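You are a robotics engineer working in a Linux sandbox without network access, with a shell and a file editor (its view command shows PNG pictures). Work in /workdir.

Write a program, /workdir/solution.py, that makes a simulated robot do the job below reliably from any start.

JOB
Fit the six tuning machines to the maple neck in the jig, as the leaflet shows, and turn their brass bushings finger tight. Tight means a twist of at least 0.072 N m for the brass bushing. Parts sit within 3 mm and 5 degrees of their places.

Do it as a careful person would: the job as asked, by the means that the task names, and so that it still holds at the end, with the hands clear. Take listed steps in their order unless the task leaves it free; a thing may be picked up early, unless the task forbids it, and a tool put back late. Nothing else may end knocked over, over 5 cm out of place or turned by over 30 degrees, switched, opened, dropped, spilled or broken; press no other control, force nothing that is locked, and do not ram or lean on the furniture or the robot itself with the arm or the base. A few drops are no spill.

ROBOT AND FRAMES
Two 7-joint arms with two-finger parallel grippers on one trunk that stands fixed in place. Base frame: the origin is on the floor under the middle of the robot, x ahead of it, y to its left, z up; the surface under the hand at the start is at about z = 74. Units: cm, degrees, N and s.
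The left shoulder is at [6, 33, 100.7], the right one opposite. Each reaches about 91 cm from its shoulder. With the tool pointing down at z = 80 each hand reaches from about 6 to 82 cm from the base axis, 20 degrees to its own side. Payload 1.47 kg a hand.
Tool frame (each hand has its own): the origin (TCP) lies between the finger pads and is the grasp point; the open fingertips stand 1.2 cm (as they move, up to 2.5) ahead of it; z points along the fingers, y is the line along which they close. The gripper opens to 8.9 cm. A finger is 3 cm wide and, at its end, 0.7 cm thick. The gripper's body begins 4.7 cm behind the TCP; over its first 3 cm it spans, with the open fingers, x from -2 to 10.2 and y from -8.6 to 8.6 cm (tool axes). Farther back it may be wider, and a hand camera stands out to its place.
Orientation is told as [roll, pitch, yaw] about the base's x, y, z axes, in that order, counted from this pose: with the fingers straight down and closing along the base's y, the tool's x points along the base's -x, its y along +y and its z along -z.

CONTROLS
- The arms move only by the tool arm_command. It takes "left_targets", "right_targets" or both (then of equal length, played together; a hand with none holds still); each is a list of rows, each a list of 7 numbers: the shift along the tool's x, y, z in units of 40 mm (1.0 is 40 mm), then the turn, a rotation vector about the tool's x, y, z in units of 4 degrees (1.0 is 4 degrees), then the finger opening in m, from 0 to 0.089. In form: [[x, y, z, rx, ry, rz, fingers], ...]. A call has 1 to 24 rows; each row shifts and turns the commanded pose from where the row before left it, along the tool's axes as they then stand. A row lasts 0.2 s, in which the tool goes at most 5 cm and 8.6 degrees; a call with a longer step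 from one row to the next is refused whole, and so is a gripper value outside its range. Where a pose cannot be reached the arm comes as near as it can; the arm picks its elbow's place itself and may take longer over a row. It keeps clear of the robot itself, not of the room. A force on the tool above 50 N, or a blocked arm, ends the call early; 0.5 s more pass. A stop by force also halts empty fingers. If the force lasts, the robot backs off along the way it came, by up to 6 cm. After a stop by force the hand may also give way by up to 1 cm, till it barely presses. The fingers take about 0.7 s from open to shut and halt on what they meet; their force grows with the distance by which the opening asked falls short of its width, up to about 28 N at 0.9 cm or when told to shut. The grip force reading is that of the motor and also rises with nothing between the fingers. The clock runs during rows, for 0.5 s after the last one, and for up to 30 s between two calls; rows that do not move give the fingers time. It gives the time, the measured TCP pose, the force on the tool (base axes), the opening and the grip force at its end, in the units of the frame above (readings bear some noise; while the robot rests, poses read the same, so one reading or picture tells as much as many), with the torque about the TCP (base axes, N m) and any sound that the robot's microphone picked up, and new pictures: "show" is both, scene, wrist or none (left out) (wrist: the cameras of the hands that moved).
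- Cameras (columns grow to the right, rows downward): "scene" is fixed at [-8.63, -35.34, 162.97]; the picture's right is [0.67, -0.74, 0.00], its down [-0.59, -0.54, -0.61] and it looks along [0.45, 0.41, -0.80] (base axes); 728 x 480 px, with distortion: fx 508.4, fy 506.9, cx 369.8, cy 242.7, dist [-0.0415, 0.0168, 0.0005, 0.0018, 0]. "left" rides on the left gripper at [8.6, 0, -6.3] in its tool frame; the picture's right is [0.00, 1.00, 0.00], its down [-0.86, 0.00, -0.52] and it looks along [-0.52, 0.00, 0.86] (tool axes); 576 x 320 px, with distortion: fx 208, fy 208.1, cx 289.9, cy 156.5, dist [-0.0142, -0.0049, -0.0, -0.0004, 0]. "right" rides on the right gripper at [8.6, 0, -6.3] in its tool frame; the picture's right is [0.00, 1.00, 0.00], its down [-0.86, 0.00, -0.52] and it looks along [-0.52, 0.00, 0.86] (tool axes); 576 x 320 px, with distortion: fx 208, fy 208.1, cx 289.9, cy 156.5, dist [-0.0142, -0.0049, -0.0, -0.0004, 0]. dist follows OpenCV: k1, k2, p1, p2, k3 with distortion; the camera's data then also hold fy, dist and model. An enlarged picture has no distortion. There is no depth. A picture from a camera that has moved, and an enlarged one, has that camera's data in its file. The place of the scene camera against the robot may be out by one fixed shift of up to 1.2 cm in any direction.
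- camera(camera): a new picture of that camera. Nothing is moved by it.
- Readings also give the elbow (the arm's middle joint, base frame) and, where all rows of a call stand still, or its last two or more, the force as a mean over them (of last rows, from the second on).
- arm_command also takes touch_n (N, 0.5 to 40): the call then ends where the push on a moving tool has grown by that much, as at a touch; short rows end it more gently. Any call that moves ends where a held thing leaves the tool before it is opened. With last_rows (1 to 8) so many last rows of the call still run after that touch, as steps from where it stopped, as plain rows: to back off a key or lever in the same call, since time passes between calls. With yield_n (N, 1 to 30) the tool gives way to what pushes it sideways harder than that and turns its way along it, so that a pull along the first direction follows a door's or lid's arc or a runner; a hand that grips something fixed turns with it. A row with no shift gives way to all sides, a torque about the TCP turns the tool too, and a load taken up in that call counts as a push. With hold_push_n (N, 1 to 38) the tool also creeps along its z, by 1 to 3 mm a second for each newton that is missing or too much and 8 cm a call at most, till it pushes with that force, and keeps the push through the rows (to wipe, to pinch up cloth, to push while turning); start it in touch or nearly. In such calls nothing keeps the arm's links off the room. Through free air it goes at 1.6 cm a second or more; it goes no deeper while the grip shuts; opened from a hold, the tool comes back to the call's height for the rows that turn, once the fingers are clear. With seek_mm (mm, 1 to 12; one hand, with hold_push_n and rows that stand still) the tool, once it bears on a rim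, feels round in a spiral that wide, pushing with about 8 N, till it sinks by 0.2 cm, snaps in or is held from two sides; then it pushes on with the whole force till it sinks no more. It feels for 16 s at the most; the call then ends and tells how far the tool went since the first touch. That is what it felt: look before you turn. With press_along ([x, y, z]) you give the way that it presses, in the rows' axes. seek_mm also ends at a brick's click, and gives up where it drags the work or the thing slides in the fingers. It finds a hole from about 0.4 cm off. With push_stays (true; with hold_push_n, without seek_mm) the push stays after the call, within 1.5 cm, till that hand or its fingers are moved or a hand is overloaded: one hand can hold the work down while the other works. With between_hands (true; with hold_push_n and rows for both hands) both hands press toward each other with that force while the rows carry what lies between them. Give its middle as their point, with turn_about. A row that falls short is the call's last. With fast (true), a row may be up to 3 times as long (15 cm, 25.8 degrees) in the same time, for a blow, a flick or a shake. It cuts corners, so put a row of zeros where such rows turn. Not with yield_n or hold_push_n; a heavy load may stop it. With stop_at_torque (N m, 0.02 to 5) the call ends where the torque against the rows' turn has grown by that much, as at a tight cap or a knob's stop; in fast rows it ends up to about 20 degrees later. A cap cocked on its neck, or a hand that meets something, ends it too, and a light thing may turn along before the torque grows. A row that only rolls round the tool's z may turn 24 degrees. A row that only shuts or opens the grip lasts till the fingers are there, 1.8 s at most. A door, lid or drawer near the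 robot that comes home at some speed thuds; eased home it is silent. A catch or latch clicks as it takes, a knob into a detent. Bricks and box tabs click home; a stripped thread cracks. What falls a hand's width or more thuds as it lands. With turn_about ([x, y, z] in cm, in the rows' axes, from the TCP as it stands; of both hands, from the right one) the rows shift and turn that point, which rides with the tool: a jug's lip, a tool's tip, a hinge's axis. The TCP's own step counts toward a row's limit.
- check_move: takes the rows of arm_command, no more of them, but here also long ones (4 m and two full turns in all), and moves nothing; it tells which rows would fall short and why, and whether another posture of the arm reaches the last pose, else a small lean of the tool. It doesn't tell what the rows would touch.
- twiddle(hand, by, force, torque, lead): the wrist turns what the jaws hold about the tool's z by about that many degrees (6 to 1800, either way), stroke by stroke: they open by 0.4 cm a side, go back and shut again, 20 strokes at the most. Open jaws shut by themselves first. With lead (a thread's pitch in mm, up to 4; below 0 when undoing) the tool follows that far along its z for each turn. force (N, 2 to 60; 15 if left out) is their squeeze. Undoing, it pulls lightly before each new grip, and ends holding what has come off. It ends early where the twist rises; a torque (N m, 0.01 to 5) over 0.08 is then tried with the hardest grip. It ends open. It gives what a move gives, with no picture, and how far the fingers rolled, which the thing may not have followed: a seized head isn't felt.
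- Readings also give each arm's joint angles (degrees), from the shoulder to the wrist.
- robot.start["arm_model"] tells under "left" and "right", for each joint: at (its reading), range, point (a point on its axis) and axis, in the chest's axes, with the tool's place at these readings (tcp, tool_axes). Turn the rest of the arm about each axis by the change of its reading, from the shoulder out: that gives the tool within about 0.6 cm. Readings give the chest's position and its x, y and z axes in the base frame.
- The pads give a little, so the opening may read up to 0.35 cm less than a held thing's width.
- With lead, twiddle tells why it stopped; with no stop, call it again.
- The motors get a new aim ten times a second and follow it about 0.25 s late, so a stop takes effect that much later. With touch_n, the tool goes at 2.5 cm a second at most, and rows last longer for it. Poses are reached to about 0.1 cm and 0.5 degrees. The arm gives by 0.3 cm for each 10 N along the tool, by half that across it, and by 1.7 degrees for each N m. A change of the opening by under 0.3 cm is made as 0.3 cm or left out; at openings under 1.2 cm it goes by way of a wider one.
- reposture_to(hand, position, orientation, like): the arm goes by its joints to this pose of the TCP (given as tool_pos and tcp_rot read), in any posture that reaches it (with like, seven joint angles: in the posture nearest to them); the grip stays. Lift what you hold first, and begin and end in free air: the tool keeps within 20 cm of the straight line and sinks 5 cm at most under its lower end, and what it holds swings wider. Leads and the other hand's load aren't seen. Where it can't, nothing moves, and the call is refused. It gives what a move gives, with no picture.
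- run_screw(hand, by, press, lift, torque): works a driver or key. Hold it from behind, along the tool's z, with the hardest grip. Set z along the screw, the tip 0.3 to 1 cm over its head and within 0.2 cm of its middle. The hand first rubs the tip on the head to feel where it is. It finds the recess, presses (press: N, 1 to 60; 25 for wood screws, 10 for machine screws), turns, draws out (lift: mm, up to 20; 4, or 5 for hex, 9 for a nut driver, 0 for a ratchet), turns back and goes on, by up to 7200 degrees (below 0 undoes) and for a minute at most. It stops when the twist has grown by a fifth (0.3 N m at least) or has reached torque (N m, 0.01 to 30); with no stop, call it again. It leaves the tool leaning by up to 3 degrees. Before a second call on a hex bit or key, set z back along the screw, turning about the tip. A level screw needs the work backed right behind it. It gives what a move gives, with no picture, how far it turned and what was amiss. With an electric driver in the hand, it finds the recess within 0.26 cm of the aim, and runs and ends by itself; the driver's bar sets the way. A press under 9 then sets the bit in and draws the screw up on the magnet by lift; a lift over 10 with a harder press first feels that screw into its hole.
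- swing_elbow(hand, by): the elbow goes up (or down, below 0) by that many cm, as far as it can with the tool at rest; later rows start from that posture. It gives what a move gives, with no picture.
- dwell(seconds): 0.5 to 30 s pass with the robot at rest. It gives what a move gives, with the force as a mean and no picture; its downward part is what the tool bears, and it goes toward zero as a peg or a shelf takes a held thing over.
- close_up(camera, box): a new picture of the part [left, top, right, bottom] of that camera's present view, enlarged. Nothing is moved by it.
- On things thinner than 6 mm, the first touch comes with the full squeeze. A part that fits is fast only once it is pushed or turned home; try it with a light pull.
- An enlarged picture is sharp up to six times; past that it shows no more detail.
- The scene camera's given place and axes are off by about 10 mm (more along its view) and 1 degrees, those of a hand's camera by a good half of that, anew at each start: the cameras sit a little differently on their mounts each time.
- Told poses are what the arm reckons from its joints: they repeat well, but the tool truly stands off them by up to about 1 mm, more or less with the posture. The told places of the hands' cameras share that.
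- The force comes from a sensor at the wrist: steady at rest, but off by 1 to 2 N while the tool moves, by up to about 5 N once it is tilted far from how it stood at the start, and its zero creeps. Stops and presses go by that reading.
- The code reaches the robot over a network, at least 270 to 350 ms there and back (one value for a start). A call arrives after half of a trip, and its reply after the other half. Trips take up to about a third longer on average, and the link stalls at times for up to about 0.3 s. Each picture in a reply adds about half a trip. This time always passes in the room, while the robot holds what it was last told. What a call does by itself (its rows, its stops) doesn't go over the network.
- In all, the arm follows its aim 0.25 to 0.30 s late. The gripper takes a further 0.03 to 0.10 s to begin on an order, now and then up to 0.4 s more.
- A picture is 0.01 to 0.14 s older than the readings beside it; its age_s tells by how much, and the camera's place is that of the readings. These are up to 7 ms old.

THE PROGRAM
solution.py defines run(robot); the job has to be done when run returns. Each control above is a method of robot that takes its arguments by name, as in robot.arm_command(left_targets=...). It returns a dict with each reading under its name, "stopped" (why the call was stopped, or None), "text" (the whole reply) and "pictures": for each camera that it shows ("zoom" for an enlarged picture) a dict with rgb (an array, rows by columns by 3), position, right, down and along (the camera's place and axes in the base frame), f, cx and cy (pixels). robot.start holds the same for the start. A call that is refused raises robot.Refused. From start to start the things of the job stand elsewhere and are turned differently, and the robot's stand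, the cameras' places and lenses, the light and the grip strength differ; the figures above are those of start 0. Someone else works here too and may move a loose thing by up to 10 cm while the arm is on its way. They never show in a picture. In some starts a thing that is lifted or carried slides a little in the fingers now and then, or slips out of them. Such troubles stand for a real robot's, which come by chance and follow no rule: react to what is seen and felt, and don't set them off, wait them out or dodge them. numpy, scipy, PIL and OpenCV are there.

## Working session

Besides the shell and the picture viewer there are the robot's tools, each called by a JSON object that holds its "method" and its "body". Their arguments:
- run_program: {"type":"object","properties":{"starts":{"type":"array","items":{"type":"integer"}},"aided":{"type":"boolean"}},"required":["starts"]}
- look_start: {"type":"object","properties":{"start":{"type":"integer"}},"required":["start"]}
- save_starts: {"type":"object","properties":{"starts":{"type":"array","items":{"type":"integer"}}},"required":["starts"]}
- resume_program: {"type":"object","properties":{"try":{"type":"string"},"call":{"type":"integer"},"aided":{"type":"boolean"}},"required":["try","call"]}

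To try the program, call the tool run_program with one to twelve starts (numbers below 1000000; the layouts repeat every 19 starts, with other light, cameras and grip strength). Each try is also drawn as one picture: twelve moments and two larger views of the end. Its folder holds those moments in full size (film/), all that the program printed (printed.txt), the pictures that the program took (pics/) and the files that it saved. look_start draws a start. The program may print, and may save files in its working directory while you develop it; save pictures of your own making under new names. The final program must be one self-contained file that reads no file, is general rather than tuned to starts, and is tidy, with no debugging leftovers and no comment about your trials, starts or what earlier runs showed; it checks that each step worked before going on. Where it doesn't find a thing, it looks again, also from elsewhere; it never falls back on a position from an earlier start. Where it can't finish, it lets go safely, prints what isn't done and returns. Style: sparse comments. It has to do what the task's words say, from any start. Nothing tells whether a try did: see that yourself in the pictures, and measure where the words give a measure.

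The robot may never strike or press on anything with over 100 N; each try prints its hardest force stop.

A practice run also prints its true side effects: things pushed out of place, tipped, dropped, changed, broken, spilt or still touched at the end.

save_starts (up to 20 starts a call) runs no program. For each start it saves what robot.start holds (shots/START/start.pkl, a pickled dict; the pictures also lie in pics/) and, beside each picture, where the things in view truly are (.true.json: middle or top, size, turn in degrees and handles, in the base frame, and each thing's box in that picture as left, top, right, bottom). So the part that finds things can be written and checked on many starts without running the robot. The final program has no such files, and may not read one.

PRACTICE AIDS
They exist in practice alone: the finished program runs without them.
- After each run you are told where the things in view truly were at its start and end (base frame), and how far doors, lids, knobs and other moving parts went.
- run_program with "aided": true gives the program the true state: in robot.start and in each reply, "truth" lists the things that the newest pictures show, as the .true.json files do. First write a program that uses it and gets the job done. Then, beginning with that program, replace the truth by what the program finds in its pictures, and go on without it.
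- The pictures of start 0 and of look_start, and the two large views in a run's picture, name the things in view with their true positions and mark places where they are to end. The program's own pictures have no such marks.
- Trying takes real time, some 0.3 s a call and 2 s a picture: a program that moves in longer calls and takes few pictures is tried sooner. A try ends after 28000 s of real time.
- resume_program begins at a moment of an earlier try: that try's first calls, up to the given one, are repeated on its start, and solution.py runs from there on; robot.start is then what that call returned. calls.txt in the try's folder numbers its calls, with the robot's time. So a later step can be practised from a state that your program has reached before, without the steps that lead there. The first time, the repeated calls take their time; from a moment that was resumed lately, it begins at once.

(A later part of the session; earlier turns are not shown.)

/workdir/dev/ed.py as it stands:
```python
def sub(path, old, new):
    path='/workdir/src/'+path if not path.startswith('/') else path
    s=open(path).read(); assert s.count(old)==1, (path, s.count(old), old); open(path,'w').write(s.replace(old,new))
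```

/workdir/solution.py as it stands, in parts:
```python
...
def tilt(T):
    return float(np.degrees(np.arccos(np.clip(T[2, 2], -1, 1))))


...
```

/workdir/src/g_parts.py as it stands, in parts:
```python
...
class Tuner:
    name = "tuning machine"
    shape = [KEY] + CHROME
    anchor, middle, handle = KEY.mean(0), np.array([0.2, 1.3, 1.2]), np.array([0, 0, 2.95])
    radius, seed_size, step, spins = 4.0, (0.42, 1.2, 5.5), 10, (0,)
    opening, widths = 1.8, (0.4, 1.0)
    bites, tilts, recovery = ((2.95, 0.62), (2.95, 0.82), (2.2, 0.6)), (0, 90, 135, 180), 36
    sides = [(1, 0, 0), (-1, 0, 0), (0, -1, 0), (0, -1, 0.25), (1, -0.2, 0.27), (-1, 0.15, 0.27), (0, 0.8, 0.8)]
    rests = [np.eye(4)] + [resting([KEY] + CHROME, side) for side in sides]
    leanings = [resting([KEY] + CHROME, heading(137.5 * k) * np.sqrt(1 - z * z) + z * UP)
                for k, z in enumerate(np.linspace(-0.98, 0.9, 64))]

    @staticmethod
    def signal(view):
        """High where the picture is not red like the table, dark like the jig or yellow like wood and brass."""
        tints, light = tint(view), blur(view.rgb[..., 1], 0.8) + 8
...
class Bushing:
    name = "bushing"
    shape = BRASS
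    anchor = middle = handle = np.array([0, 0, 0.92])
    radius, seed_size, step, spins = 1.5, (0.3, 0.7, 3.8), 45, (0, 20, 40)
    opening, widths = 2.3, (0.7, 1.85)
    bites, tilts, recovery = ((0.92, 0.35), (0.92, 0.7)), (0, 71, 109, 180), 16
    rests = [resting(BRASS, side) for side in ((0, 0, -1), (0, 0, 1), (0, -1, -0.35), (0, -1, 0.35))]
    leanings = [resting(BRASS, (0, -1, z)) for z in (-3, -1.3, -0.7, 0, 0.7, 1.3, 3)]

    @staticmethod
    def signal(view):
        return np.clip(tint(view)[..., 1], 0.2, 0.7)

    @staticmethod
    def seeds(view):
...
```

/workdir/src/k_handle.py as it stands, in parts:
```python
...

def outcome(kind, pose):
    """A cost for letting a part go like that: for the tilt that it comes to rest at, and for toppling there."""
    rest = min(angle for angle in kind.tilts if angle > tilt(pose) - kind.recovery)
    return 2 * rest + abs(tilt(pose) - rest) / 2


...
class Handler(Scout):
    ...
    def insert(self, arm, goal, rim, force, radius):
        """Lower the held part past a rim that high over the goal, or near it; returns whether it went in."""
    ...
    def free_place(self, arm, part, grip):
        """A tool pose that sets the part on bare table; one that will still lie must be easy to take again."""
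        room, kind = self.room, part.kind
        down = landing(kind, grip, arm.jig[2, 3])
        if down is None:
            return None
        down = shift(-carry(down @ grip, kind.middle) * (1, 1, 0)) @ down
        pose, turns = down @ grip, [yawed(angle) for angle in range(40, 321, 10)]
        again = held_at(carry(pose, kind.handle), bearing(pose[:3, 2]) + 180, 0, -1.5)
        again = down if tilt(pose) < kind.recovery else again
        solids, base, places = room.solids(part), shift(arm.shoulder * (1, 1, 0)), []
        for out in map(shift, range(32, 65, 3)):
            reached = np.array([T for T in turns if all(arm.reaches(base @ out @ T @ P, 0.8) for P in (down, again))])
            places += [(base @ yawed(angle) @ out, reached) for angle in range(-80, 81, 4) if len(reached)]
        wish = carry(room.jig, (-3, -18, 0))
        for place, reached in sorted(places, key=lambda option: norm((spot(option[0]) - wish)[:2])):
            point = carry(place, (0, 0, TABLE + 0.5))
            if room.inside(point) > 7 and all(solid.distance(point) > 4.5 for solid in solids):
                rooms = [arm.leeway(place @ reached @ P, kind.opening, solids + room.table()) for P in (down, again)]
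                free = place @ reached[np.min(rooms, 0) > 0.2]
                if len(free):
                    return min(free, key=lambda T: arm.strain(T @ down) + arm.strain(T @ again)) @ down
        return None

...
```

```bash
cd /workdir && cat src/f_arm.py; cat dev/t21.py; cat dev/ed.py; cat dev/build.sh
```

```text
# ---------------------------------------------------------------- the arms

UPPER_ARM, FOREARM, FLANGE, TIP = 29.8, 35.1, (0, 0, -24.7), 2.48


def held_at(point, yaw, pitch=0.0, along=0.0, depth=0.0):
    """The tool pose that has the point between its pads, that far along them and from their tips."""
    return tool_pose(point, yaw, pitch) @ shift(-along, 0, depth - TIP)


def tool_angles(T):
    """Yaw, pitch and roll of a tool pose."""
    return Rotation.from_matrix((T @ FINGERS_DOWN)[:3, :3]).as_euler("ZYX", degrees=True)


def halfway(A, B):
    step = inv(A) @ B
    return A @ shift(spot(step) / 2) @ turn(rotvec(step) / 2)


def raised(T, z):
    return shift(0, 0, z - T[2, 3]) @ T


class Arm:
    """One arm with its gripper and camera."""

    def __init__(self, robot, name, room):
        self.robot, self.name, self.room = robot, name, room
        self.reading = robot.start
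        self.aim = self.pose
        self.opening = min(self.read("grip_width"), 8.9)
        self.shoulder = np.add(robot.start["chest position"], robot.start["arm_model"][name]["point"][0])
        self.side = np.sign(self.shoulder[1])
        self.eye = Eye(robot.start["pictures"][name], self.pose)
        self.first_view = View(robot.start["pictures"][name], self.eye, self.opening)
        self.held = self.grip = self.origin = self.jig = None
        self.cramped = False
        room.columns += solids_of([prism(ring(8, 0, 8), -50, 8)], shift(self.shoulder))

    def read(self, key):
        return self.reading[f"{self.name}_{key}"]

    @property
    def pose(self):
        T = shift(self.read("tool_pos"))
        T[:3, :3] = Rotation.from_euler("xyz", self.read("tcp_rot"), degrees=True).as_matrix()
        return T @ FINGERS_DOWN

    def boxes(self, opening=None):
        """The hand and what it holds, in the tool frame."""
        load = [carry(self.grip, solid) for solid in self.held.kind.shape] if self.held else []
        return np.array([*finger_boxes(self.read("grip_width") if opening is None else opening), *HAND,
                         *([solid.min(0), solid.max(0)] for solid in load)])

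    def forearm(self, T):
        """With the elbow up: the distance from shoulder to wrist, the forearm's direction and the elbow's axis."""
        flange, axis = carry(T, FLANGE) - self.shoulder, T[:3, 2]
        wrist = flange - 7.6 * unit(flange - (flange @ axis) * axis)
        stretch, hinge = norm(wrist), heading(bearing(flange) + 90)
        dip = np.degrees(np.arccos(min((FOREARM ** 2 + stretch ** 2 - UPPER_ARM ** 2) / (2 * FOREARM * stretch), 1)))
        return stretch, carry(turn(hinge * (dip + 12.75)), unit(wrist)), hinge

    def wrist(self, T):
        """How far the last joint is from the middle of its range, where the camera faces away from the shoulder."""
        angle = bearing(self.forearm(T)[1] @ T[:3, :3])
        joint = self.side * self.read("joint angles")[6]
        return angle if abs(angle) < 155 else joint + wrap(angle - joint)

    def slack(self, T):
        """About how many cm of reach are left at this pose: outward, inward, or till the wrist flips over."""
        stretch, forearm, hinge = self.forearm(T)
        bend = np.cross(forearm, T[:3, 2]) @ hinge
        return min(64.6 - stretch, stretch - 13.8, norm((carry(T, FLANGE) - self.shoulder)[:2]) - 15, 20 * (bend - 0.2))

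    def reaches(self, T, spare=0.3, twist=150):
        return self.slack(T) > spare and abs(self.wrist(T)) < twist

    def strain(self, T):
        """A cost for going to this pose, which grows near the ends of the arm's reach."""
        wrist = self.wrist(T)
        return abs(wrist - self.wrist(self.aim)) / 40 + 0.3 * max(abs(wrist) - 110, 0) + 6 * max(2.5 - self.slack(T), 0)

    def course(self, A, B, step=4.0):
        """Poses from A to B, turning the way that the wrist can."""
        a, b = tool_angles(A), tool_angles(B)
        sweep = wrap(bearing(spot(B) - self.shoulder) - bearing(spot(A) - self.shoulder))
        guess = a[0] + self.wrist(B) - self.wrist(A) + sweep
        b[0] = guess + wrap(b[0] - guess)
        count = int(max(norm(spot(B) - spot(A)) / step, norm(b - a) / min(8.0, 4 * step))) + 1
        poses = []
        for share in np.arange(1, count + 1) / count:
            yaw, pitch, roll = a + share * (b - a)
            poses.append(tool_pose(spot(A) + share * (spot(B) - spot(A)), yaw, pitch) @ turn(-roll, 0, 0))
        return poses

    def note(self, reply, aim=None):
        """Rows go on from the commanded pose, which lies between the last aim and the measured pose."""
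        self.reading = reply
        near = aim is not None and not reply["stopped"] and norm(spot(aim) - spot(self.pose)) < 0.4
        self.aim = halfway(self.pose, aim) if near else self.pose
        return reply["stopped"]

    def send(self, poses, **options):
        steps = [inv(a) @ b for a, b in zip([self.aim] + poses, poses)]
        rows = [[*map(float, np.r_[spot(step), rotvec(step)].round(5) / 4), self.opening / 100] for step in steps]
        return self.note(self.robot.arm_command(**{f"{self.name}_targets": rows}, **options), poses[-1])

    def follow(self, poses, **options):
        """Pass through the poses; returns why the arm stopped early, if it did."""
        for first in range(0, len(poses), 24):
            chunk = poses[first:first + 24]
            stopped = self.send(chunk, **options)
            if stopped:
                return stopped
            if norm(spot(self.pose) - spot(chunk[-1])) > 0.7 or norm(rotvec(inv(self.pose) @ chunk[-1])) > 4:
                self.cramped = True
                return "it fell short"
        return None

    def glide(self, *stops, step=4.0, **options):
        poses, last = [], self.aim
        for stop in stops:
            poses += self.course(last, stop, step)
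            last = stop
        return self.follow(poses, **options)

    def move(self, *stops, step=4.0):
        stopped = self.glide(*stops, step=step)
        if self.held and not self.holds_on():
            raise Trouble(f"the {self.held.kind.name} slipped out of the fingers")
        if stopped:
            raise Trouble(f"the {self.name} arm did not get where it was sent ({stopped})")

    def fingers(self, opening):
        self.opening = opening
        self.follow([self.aim])
        return self.read("grip_width")

    def lifted(self, T, z):
        """The pose at that height, or as near below it as the arm reaches."""
        while z > T[2, 3] + 1 and self.slack(raised(T, z)) < 0.3:
            z -= 1
        return raised(T, z)

    def drawn_in(self, T, reach, z):
        way = (carry(T, FLANGE) - self.shoulder) * (1, 1, 0)
        return shift(unit(way) * min(reach - norm(way), 0)) @ raised(T, z)

    def routes(self, T):
        """Ways to T over the things: straight, drawn toward the shoulder, or by a place in the open."""
        A = self.aim
        low, high = sorted((A[2, 3], T[2, 3]))
        yield [A, T]
        for heights in ([high, low, high + 2, high + 5], TABLE + np.array([11, 14, 18, 23]), [TABLE + 32]):
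            middles = [(z, []) for z in heights]
            middles += [(z, [self.drawn_in(end, reach, z) for end in (A, T)])
                        for reach in (55, 45, 36, 29) for z in heights]
            middles += [(z, [shift(x, y, z) @ attitude(end) for end in (A, T)])
                        for x in (38, 32, 28, 25) for y in (0, (A[1, 3] + T[1, 3]) / 2) for z in heights]
            for z, middle in middles:
                if all(abs(self.wrist(P) - self.wrist(end)) < 90 and self.reaches(P, 0, 158)
                       for P, end in zip(middle, (A, T))):
                    yield [self.lifted(A, z), *middle, self.lifted(T, z)]

    def way_to(self, T):
        """The first free route; with a load, the one that stays best over the table."""
        solids, boxes = self.room.solids(self.held), self.boxes(max(self.opening, self.read("grip_width")))
        above = [shift(0, 0, 12) @ end for end in (self.aim, T)]
        berth = 2.5 if self.held and self.held.kind is Neck else 1.0
        enough = min(berth, clearance(above, boxes, solids).min() - 0.1)
        least = min(0, self.slack(self.aim) - 0.1)
        ways = []
        for stops in self.routes(T):
            poses = [P for a, b in zip(stops, stops[1:]) for P in [a] + self.course(a, b, 2.0)]
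            if clearance(poses, boxes, solids).min() > enough and all(self.slack(P) > least for P in poses):
                inside = self.room.inside(np.array([spot(P) for P in poses])) if self.held else [0]
                ways.append((min(inside), stops))
                if min(inside) >= min(inside[0], inside[-1], 8) - 0.1:
                    break
        if not ways:
            return None
        stops = max(ways, key=lambda way: way[0])[1]
        return [P for P in stops if not np.allclose(P, self.aim) and not np.allclose(P, T)] + [T]

    def rest_pose(self, x, y, wrist=0):
        place = np.array([x, y * self.side, TABLE + 29])
        return tool_pose(place, bearing(place - self.shoulder) + 180 + wrist)

    def reposture(self, T):
        """Go to a pose in the open by the joints, with the elbow upright."""
        like = [-self.side * bearing(spot(T) - self.shoulder), -30, 0, 140, 0, 70, self.side * self.wrist(T)]
        with contextlib.suppress(self.robot.Refused):
            self.note(self.robot.reposture_to(hand=self.name, position=spot(T).tolist(), like=list(map(float, like)),
                                              orientation=tool_angles(T)[::-1].tolist()), T)
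            self.cramped = False

    def straighten(self):
        """Rows let the joints wander toward their ends; when they have, start afresh."""
        _, _, elbow, _, twist, bend, _ = self.read("joint angles")
        if self.cramped or not self.held and (abs(elbow) > 50 or abs(twist) > 95 or bend < 0):
            if self.held is None or self.held.kind is not Neck:
                T = self.rest_pose(34, 22, np.clip(self.wrist(self.aim), -110, 110))
                if self.glide(*(self.way_to(T) or [self.lifted(self.aim, T[2, 3])])):
                    self.glide(raised(self.aim, max(self.aim[2, 3], TABLE + 20)))
                if self.pose[2, 3] > TABLE + 17:
                    self.reposture(T)

    def travel(self, T):
        self.straighten()
        stops = self.way_to(T)
        if stops is None:
            raise NoWay(f"no free way for the {self.name} arm")
        self.move(*stops, step=2.5 if self.held else 4.0)

    def park(self):
        T = self.rest_pose(28, 45)
        if norm(spot(self.pose) - spot(T)) > 1:
            self.travel(T)
            if abs(self.read("joint angles")[2]) > 15:
                self.reposture(T)

    def leeway(self, poses, opening, solids):
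        """For each pose, the room around the open hand as it comes straight down; below 0 if out of reach."""
        poses, boxes = np.array(poses), np.vstack([finger_boxes(opening), HAND])
        rooms = np.min([clearance(shift(0, 0, z) @ poses, boxes, solids) for z in (0, 2, 4, 6)], 0)
        reached = [room > 0 and self.reaches(T) and self.reaches(shift(0, 0, 6) @ T) for room, T in zip(rooms, poses)]
        return np.where(reached, rooms, -1.0)

    def fits(self, poses, opening, solids):
        return self.leeway(poses, opening, solids).max() > 0.25

    def feel(self, T, force, step):
        """Move toward T; returns whether the hand touched something on the way."""
        stopped = self.glide(T, step=step, touch_n=force)
        if stopped and "force" not in stopped:
            raise Trouble(f"the {self.name} arm stopped ({stopped})")
        return bool(stopped)

    def touch(self, T, doubt):
        """The height of a surface that the fingertips meet within that distance of this pose."""
        self.move(shift(0, 0, doubt) @ T, step=1.5)
        if not self.feel(shift(0, 0, -doubt) @ T, 3, 0.12):
            raise Trouble(f"the {self.name} hand feels nothing where it should")
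        return self.pose[2, 3] - TIP

    def rise(self, height):
        self.move(shift(0, 0, height) @ self.aim, step=2.0)

    def roll(self, opening, angle, then=(), **options):
        """Set the fingers, then turn about the tool's axis alone; returns why the arm stopped early, if it did."""
        self.opening = opening
        angles = np.linspace(0, angle, int(abs(angle) / 23.5) + 2)
        return self.send([self.aim @ yawed(a) for a in angles] + list(then), **options)

    def twist(self, torque):
        """Grip hard and turn on in small steps; returns whether the thing came to bear that torque at rest."""
        zero, width, felt = self.read("wrist_torque")[2], self.fingers(0), [0, 0]
        while len(felt) < 22 and self.read("grip_width") < width + 0.14:
            self.send([self.aim @ yawed(2.5)] * 3)
            felt.append(self.read("wrist_torque")[2] - zero)
            if np.median(felt[-3:]) > torque:
                return True
        return False

    def holds_on(self):
        low, high = self.held.kind.widths
        return low < self.read("grip_width") < high

    def grasp(self, part, T):
        """Shut the fingers on a part that they were to hold at T; they draw it to the middle between them."""
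        self.fingers(0)
        centring = shift(0, -carry(inv(self.pose) @ T, (0, 0, 1.5))[1], 0)
        self.held, self.grip, self.origin = part, centring @ inv(self.pose) @ part.pose, self.pose
        if not self.holds_on():
            self.release(part.kind.opening)
            raise Trouble(f"the fingers missed the {part.kind.name}")

    def release(self, opening):
        """Let go; the part is taken to stay where it was held."""
        part, self.held = self.held, None
        if part:
            part.put(self.pose @ self.grip)
        self.fingers(opening)

    def snap(self, point=None, width=None):
        """A picture, enlarged to span that width around the point."""
        if point is None:
            picture = self.robot.camera(camera=self.name)["pictures"][self.name]
        else:
            box = self.eye.box(self.pose, point, width)
            picture = self.robot.close_up(camera=self.name, box=box)["pictures"]["zoom"]
        self.eye.compare(picture, self.pose)
        return View(picture, self.eye, self.read("grip_width"))

    def viewpoints(self, point, distance, yaw, pitch, aside):
        """Free poses that give a clear sight of the point, those nearest to the wish first."""
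        camera = self.eye.mount @ nudge(self.eye.error)
        wishes = sorted(grid(np.arange(-165, 181, 15), (0, 12, -12, 24, -24, 36), (0, 4, 9, 16)),
                        key=lambda w: abs(w[0]) / 2 + abs(w[1]) + 3 * w[2])
        poses = [tool_pose(point, yaw + dyaw, pitch + dpitch) @ shift(-carry(camera, (aside, 0, distance + farther)))
                 for dyaw, dpitch, farther in wishes if -25 <= pitch + dpitch <= 50]
        poses = [T for T in poses if self.reaches(T, 1.0) and carry(T, (0, 0, 2.5))[2] > TABLE + 3]
        solids, screens = self.room.solids(self.held), self.room.screens(point)
        for first in range(0, len(poses), 40):
            batch = poses[first:first + 40]
            for T, room in zip(batch, clearance(batch, self.boxes(), solids)):
                if room > 1.2 and not any(solid.hides(point, spot(T @ camera)) for solid in screens):
                    yield T

    def look(self, point, distance, yaw, pitch, width, aside=0):
        self.straighten()
        for T in itertools.islice(self.viewpoints(point, distance, yaw, pitch, aside), 8):
            stops = self.way_to(T)
            if stops:
                self.move(*stops)
                return self.snap(point, width)
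        raise NoWay(f"the {self.name} hand has no view of the place")


import sys; sys.path.insert(0,'/workdir/dev')
from mock import *
import time
exec(open('/workdir/dev/spy.py').read().split('import io,base64,zlib')[1].split('STOP_AT=None')[0].join(['import io,base64,zlib','']))
import glob,re
run=sys.argv[1]; m,job=setup(int(run.split('start')[1])%19)
f=sorted(glob.glob(f'/workdir/runs/{run}/state_*.txt'),key=lambda s:int(re.findall(r'\d+',s)[-1]))[1]
job.room=thaw(open(f).read())['room']
for p in job.room.parts: p.failed_holds=[]
for a in job.arms: a.room=job.room; a.jig=job.room.jig; a.park()
COM={Tuner:np.array([0.09,0.7,0.78]),Bushing:np.array([0,0,0.88])}
def settle(kind,T):
    pts=np.vstack(kind.shape)-COM[kind]; R=attitude(T); h=lambda R:-carry(R,pts)[:,2].min()
    for step in (2,0.5):
        while True:
            c=[turn(step*heading(a))@R for a in range(0,360,10)]; b=min(c,key=h)
            if h(b)<h(R)-1e-6: R=b
            else: break
    P=shift(carry(T,COM[kind])-carry(R,COM[kind]))@R
    return shift(0,0,job.room.jig[2,3]-foot(kind.shape,P))@P
rng=np.random.default_rng(int(sys.argv[2])); only=sys.argv[4] if len(sys.argv)>4 else 'tb'
homes=[p for p in job.room.parts if p.score>0.7 and p.kind.name[0] in only]
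print(run,spot(job.room.jig).round())
for trial in range(int(sys.argv[3])):
    h=homes[rng.integers(len(homes))]; kind=h.kind; keep=list(job.room.parts)
    job.room.parts=[p for p in keep if p is not h and (kind is Tuner or p.kind is Bushing)]
    for k in range(100):
        T=np.eye(4); T[:3,:3]=Rotation.random(random_state=rng.integers(1e6)).as_matrix()
        p=Part(kind,settle(kind,shift(h.middle+rng.normal(0,5,3))@T))
        if tilt(p.pose)>30 and job.room.inside(p.middle)>1 and min(s.distance(carry(p.pose,np.vstack(kind.shape))).min() for s in job.room.solids())>0.1: break
    job.room.parts.append(p); out=[kind.name[0],str(p.middle[:2].round())]; t=time.time()
    for k in range(6):
        out.append('%.0f'%tilt(p.pose))
        if tilt(p.pose)<25: break
        H=job.best_hold(p,righting_holds(p),0.05,250,lambda arm,grip:job.free_place(arm,p,grip) is not None)
        if not H: out.append('NONE'); break
        g=inv(H[1])@p.pose; D=job.free_place(H[0],p,g); hd=carry(g,kind.handle)
        out.append('(%s %s %.0f>%.0f t%.0f @%.0f,%.0f)'%(H[0].name[0],'key' if abs(hd[1])>1 else '%.2f'%hd[0],tool_angles(H[1])[1],tool_angles(D)[1],tilt(D@g),*spot(D)[:2]))
        p.put(settle(kind,D@g))
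    print(*out,'%.0fs'%(time.time()-t),flush=True); job.room.parts=keep
def sub(path, old, new):
    path='/workdir/src/'+path if not path.startswith('/') else path
    s=open(path).read(); assert s.count(old)==1, (path, s.count(old), old); open(path,'w').write(s.replace(old,new))
#!/bin/bash
# usage: build.sh [extra dev files appended]
cd /workdir; cat src/*.py > dev/sol.py; cat dev/sol.py "$@" > solution.py
```

```bash
cd /workdir && cp -r src bak/src_run040 && cat > /tmp/e.py <<'EOF'
import sys; sys.path.insert(0,'/workdir/dev')
from ed import sub
sub('g_parts.py','''    bites, tilts, recovery = ((2.95, 0.62), (2.95, 0.82), (2.2, 0.6)), (0, 90, 135, 180), 36
''','''    bites = ((2.95, 0.62), (2.95, 0.82), (2.2, 0.6))
    basins = ((36, 0), (126, 90), (171, 135), (181, 180))  # let go below the first tilt, it comes to rest at the second
''')
sub('g_parts.py','''    bites, tilts, recovery = ((0.92, 0.35), (0.92, 0.7)), (0, 71, 109, 180), 16
''','''    bites = ((0.92, 0.35), (0.92, 0.7))
    basins = ((16, 0), (73, 71), (125, 109), (181, 180))
''')
sub('k_handle.py','''def outcome(kind, pose):
    """A cost for letting a part go like that: for the tilt that it comes to rest at, and for toppling there."""
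    rest = min(angle for angle in kind.tilts if angle > tilt(pose) - kind.recovery)
''','''def final_tilt(kind, pose):
    return next(rest for limit, rest in kind.basins if tilt(pose) < limit)


def outcome(kind, pose):
    """A cost for letting a part go like that: for the tilt that it comes to rest at, and for toppling there."""
    rest = final_tilt(kind, pose)
''')
sub('k_handle.py','again = down if tilt(pose) < kind.recovery else again','again = again if final_tilt(kind, pose) else down')
EOF
python3 /tmp/e.py && dev/build.sh && awk 'length>120' solution.py; ls runs | tail -14; (timeout 500 python3 dev/t21.py 040_start315 1 14 b > /tmp/r1.txt 2>&1 &  timeout 500 python3 dev/t21.py 040_start326 2 14 b > /tmp/r2.txt 2>&1 & wait); cat /tmp/r1.txt /tmp/r2.txt
```

```text
038_start308
039_start322
040_start312
040_start314
040_start315
040_start316
040_start317
040_start318
040_start319
040_start320
040_start322
040_start323
040_start326
040_start332
040_start315 [49. -2. 74.]
b [ 43. -20.] 68 (r -0.95 0>56 t12 @59,-30) 0 2s
b [ 42. -17.] 68 (r -0.95 0>56 t12 @59,-30) 0 2s
b [ 45. -16.] 90 (r 0.50 0>-18 t72 @45,-22) 68 (r -0.95 0>56 t12 @59,-30) 0 4s
b [ 40. -21.] 90 (r -0.50 0>18 t72 @45,-22) 68 (r -0.95 0>56 t12 @59,-30) 0 3s
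b [ 58. -17.] 109 (r -0.95 40>2 t71 @46,-23) 68 (r -0.95 0>56 t12 @58,-19) 0 3s
b [30. -9.] 180 (r -0.95 0>56 t124 @59,-31) 109 (r -0.95 0>38 t71 @48,-21) 68 (r -0.95 0>56 t12 @59,-30) 0 5s
b [39. -8.] 90 (r 0.50 0>-18 t72 @45,-22) 68 (r -0.95 0>56 t12 @59,-30) 0 3s
b [ 40. -26.] 68 (r -0.95 0>56 t12 @59,-30) 0 2s
b [ 42. -18.] 109 (r -0.95 0>38 t71 @48,-21) 68 (r -0.95 0>56 t12 @59,-30) 0 4s
b [32. -5.] 68 (r -0.95 0>56 t12 @59,-30) 0 2s
b [ 63. -25.] 68 (r -0.95 0>56 t12 @58,-19) 0 1s
b [ 57. -21.] 103 (r 0.95 0>-32 t71 @45,-22) 68 (r -0.95 0>56 t12 @58,-19) 0 3s
b [ 46. -26.] 68 (r -0.95 0>56 t12 @59,-30) 0 2s
b [ 45. -18.] 68 (r -0.95 0>56 t12 @59,-30) 0 2s
040_start326 [64.  3. 74.]
b [48. -0.] 68 (r -0.95 0>56 t12 @63,-18) 0 2s
b [ 63. -16.] 68 (r 0.00 0>4 t72 @59,-14) 68 (r -0.95 0>56 t12 @59,-15) 0 4s
b [ 59. -26.] 68 (r -0.95 0>56 t12 @63,-18) 0 2s
b [ 46. -24.] 109 (r 0.95 0>0 t109 @62,-17) 109 (r -0.95 0>38 t71 @63,-17) 68 (r -0.95 0>56 t12 @63,-18) 0 5s
b [46.  6.] 109 (r -0.95 0>38 t71 @63,-17) 68 (r -0.95 0>56 t12 @63,-18) 0 4s
b [ 47. -31.] 68 (r -0.95 0>56 t12 @63,-18) 0 2s
b [ 61. -19.] 68 (r -0.95 0>56 t12 @63,-18) 0 2s
b [ 55. -19.] 180 (r -0.95 0>56 t124 @63,-18) 109 (r -0.95 0>38 t71 @63,-17) 68 (r -0.95 0>56 t12 @63,-18) 0 5s
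b [58. -6.] 67 (r 0.50 0>2 t68 @58,-14) 68 (r -0.95 0>56 t12 @59,-15) 0 4s
b [ 61. -11.] 68 (r -0.95 0>56 t12 @63,-18) 0 2s
b [ 54. -12.] 109 (r -0.50 0>0 t109 @59,-14) 109 (r -0.95 0>38 t71 @59,-14) 68 (r -0.95 0>56 t12 @59,-15) 0 5s
b [ 47. -24.] 180 (r -0.95 0>56 t124 @63,-18) 109 (r -0.95 0>38 t71 @63,-17) 68 (r -0.95 0>56 t12 @63,-18) 0 5s
b [46.  2.] 68 (r -0.95 0>56 t12 @63,-18) 0 2s
b [ 46. -24.] 90 (r 0.95 -20>-2 t72 @62,-17) 68 (r -0.95 0>56 t12 @63,-18) 0 3s
```

```bash
cd /workdir && dev/build.sh && python3 -m pyflakes solution.py 2>&1 | head; grep -n "open(\|truth\|pickle\|LIMIT" solution.py; wc solution.py; md5sum solution.py; cp solution.py bak/solution_041.py
```

```text
python3.13: No module named pyflakes
 1997 11681 94104 solution.py
c7f8542863b6a3e4063c9ad2fefba09e  solution.py
```

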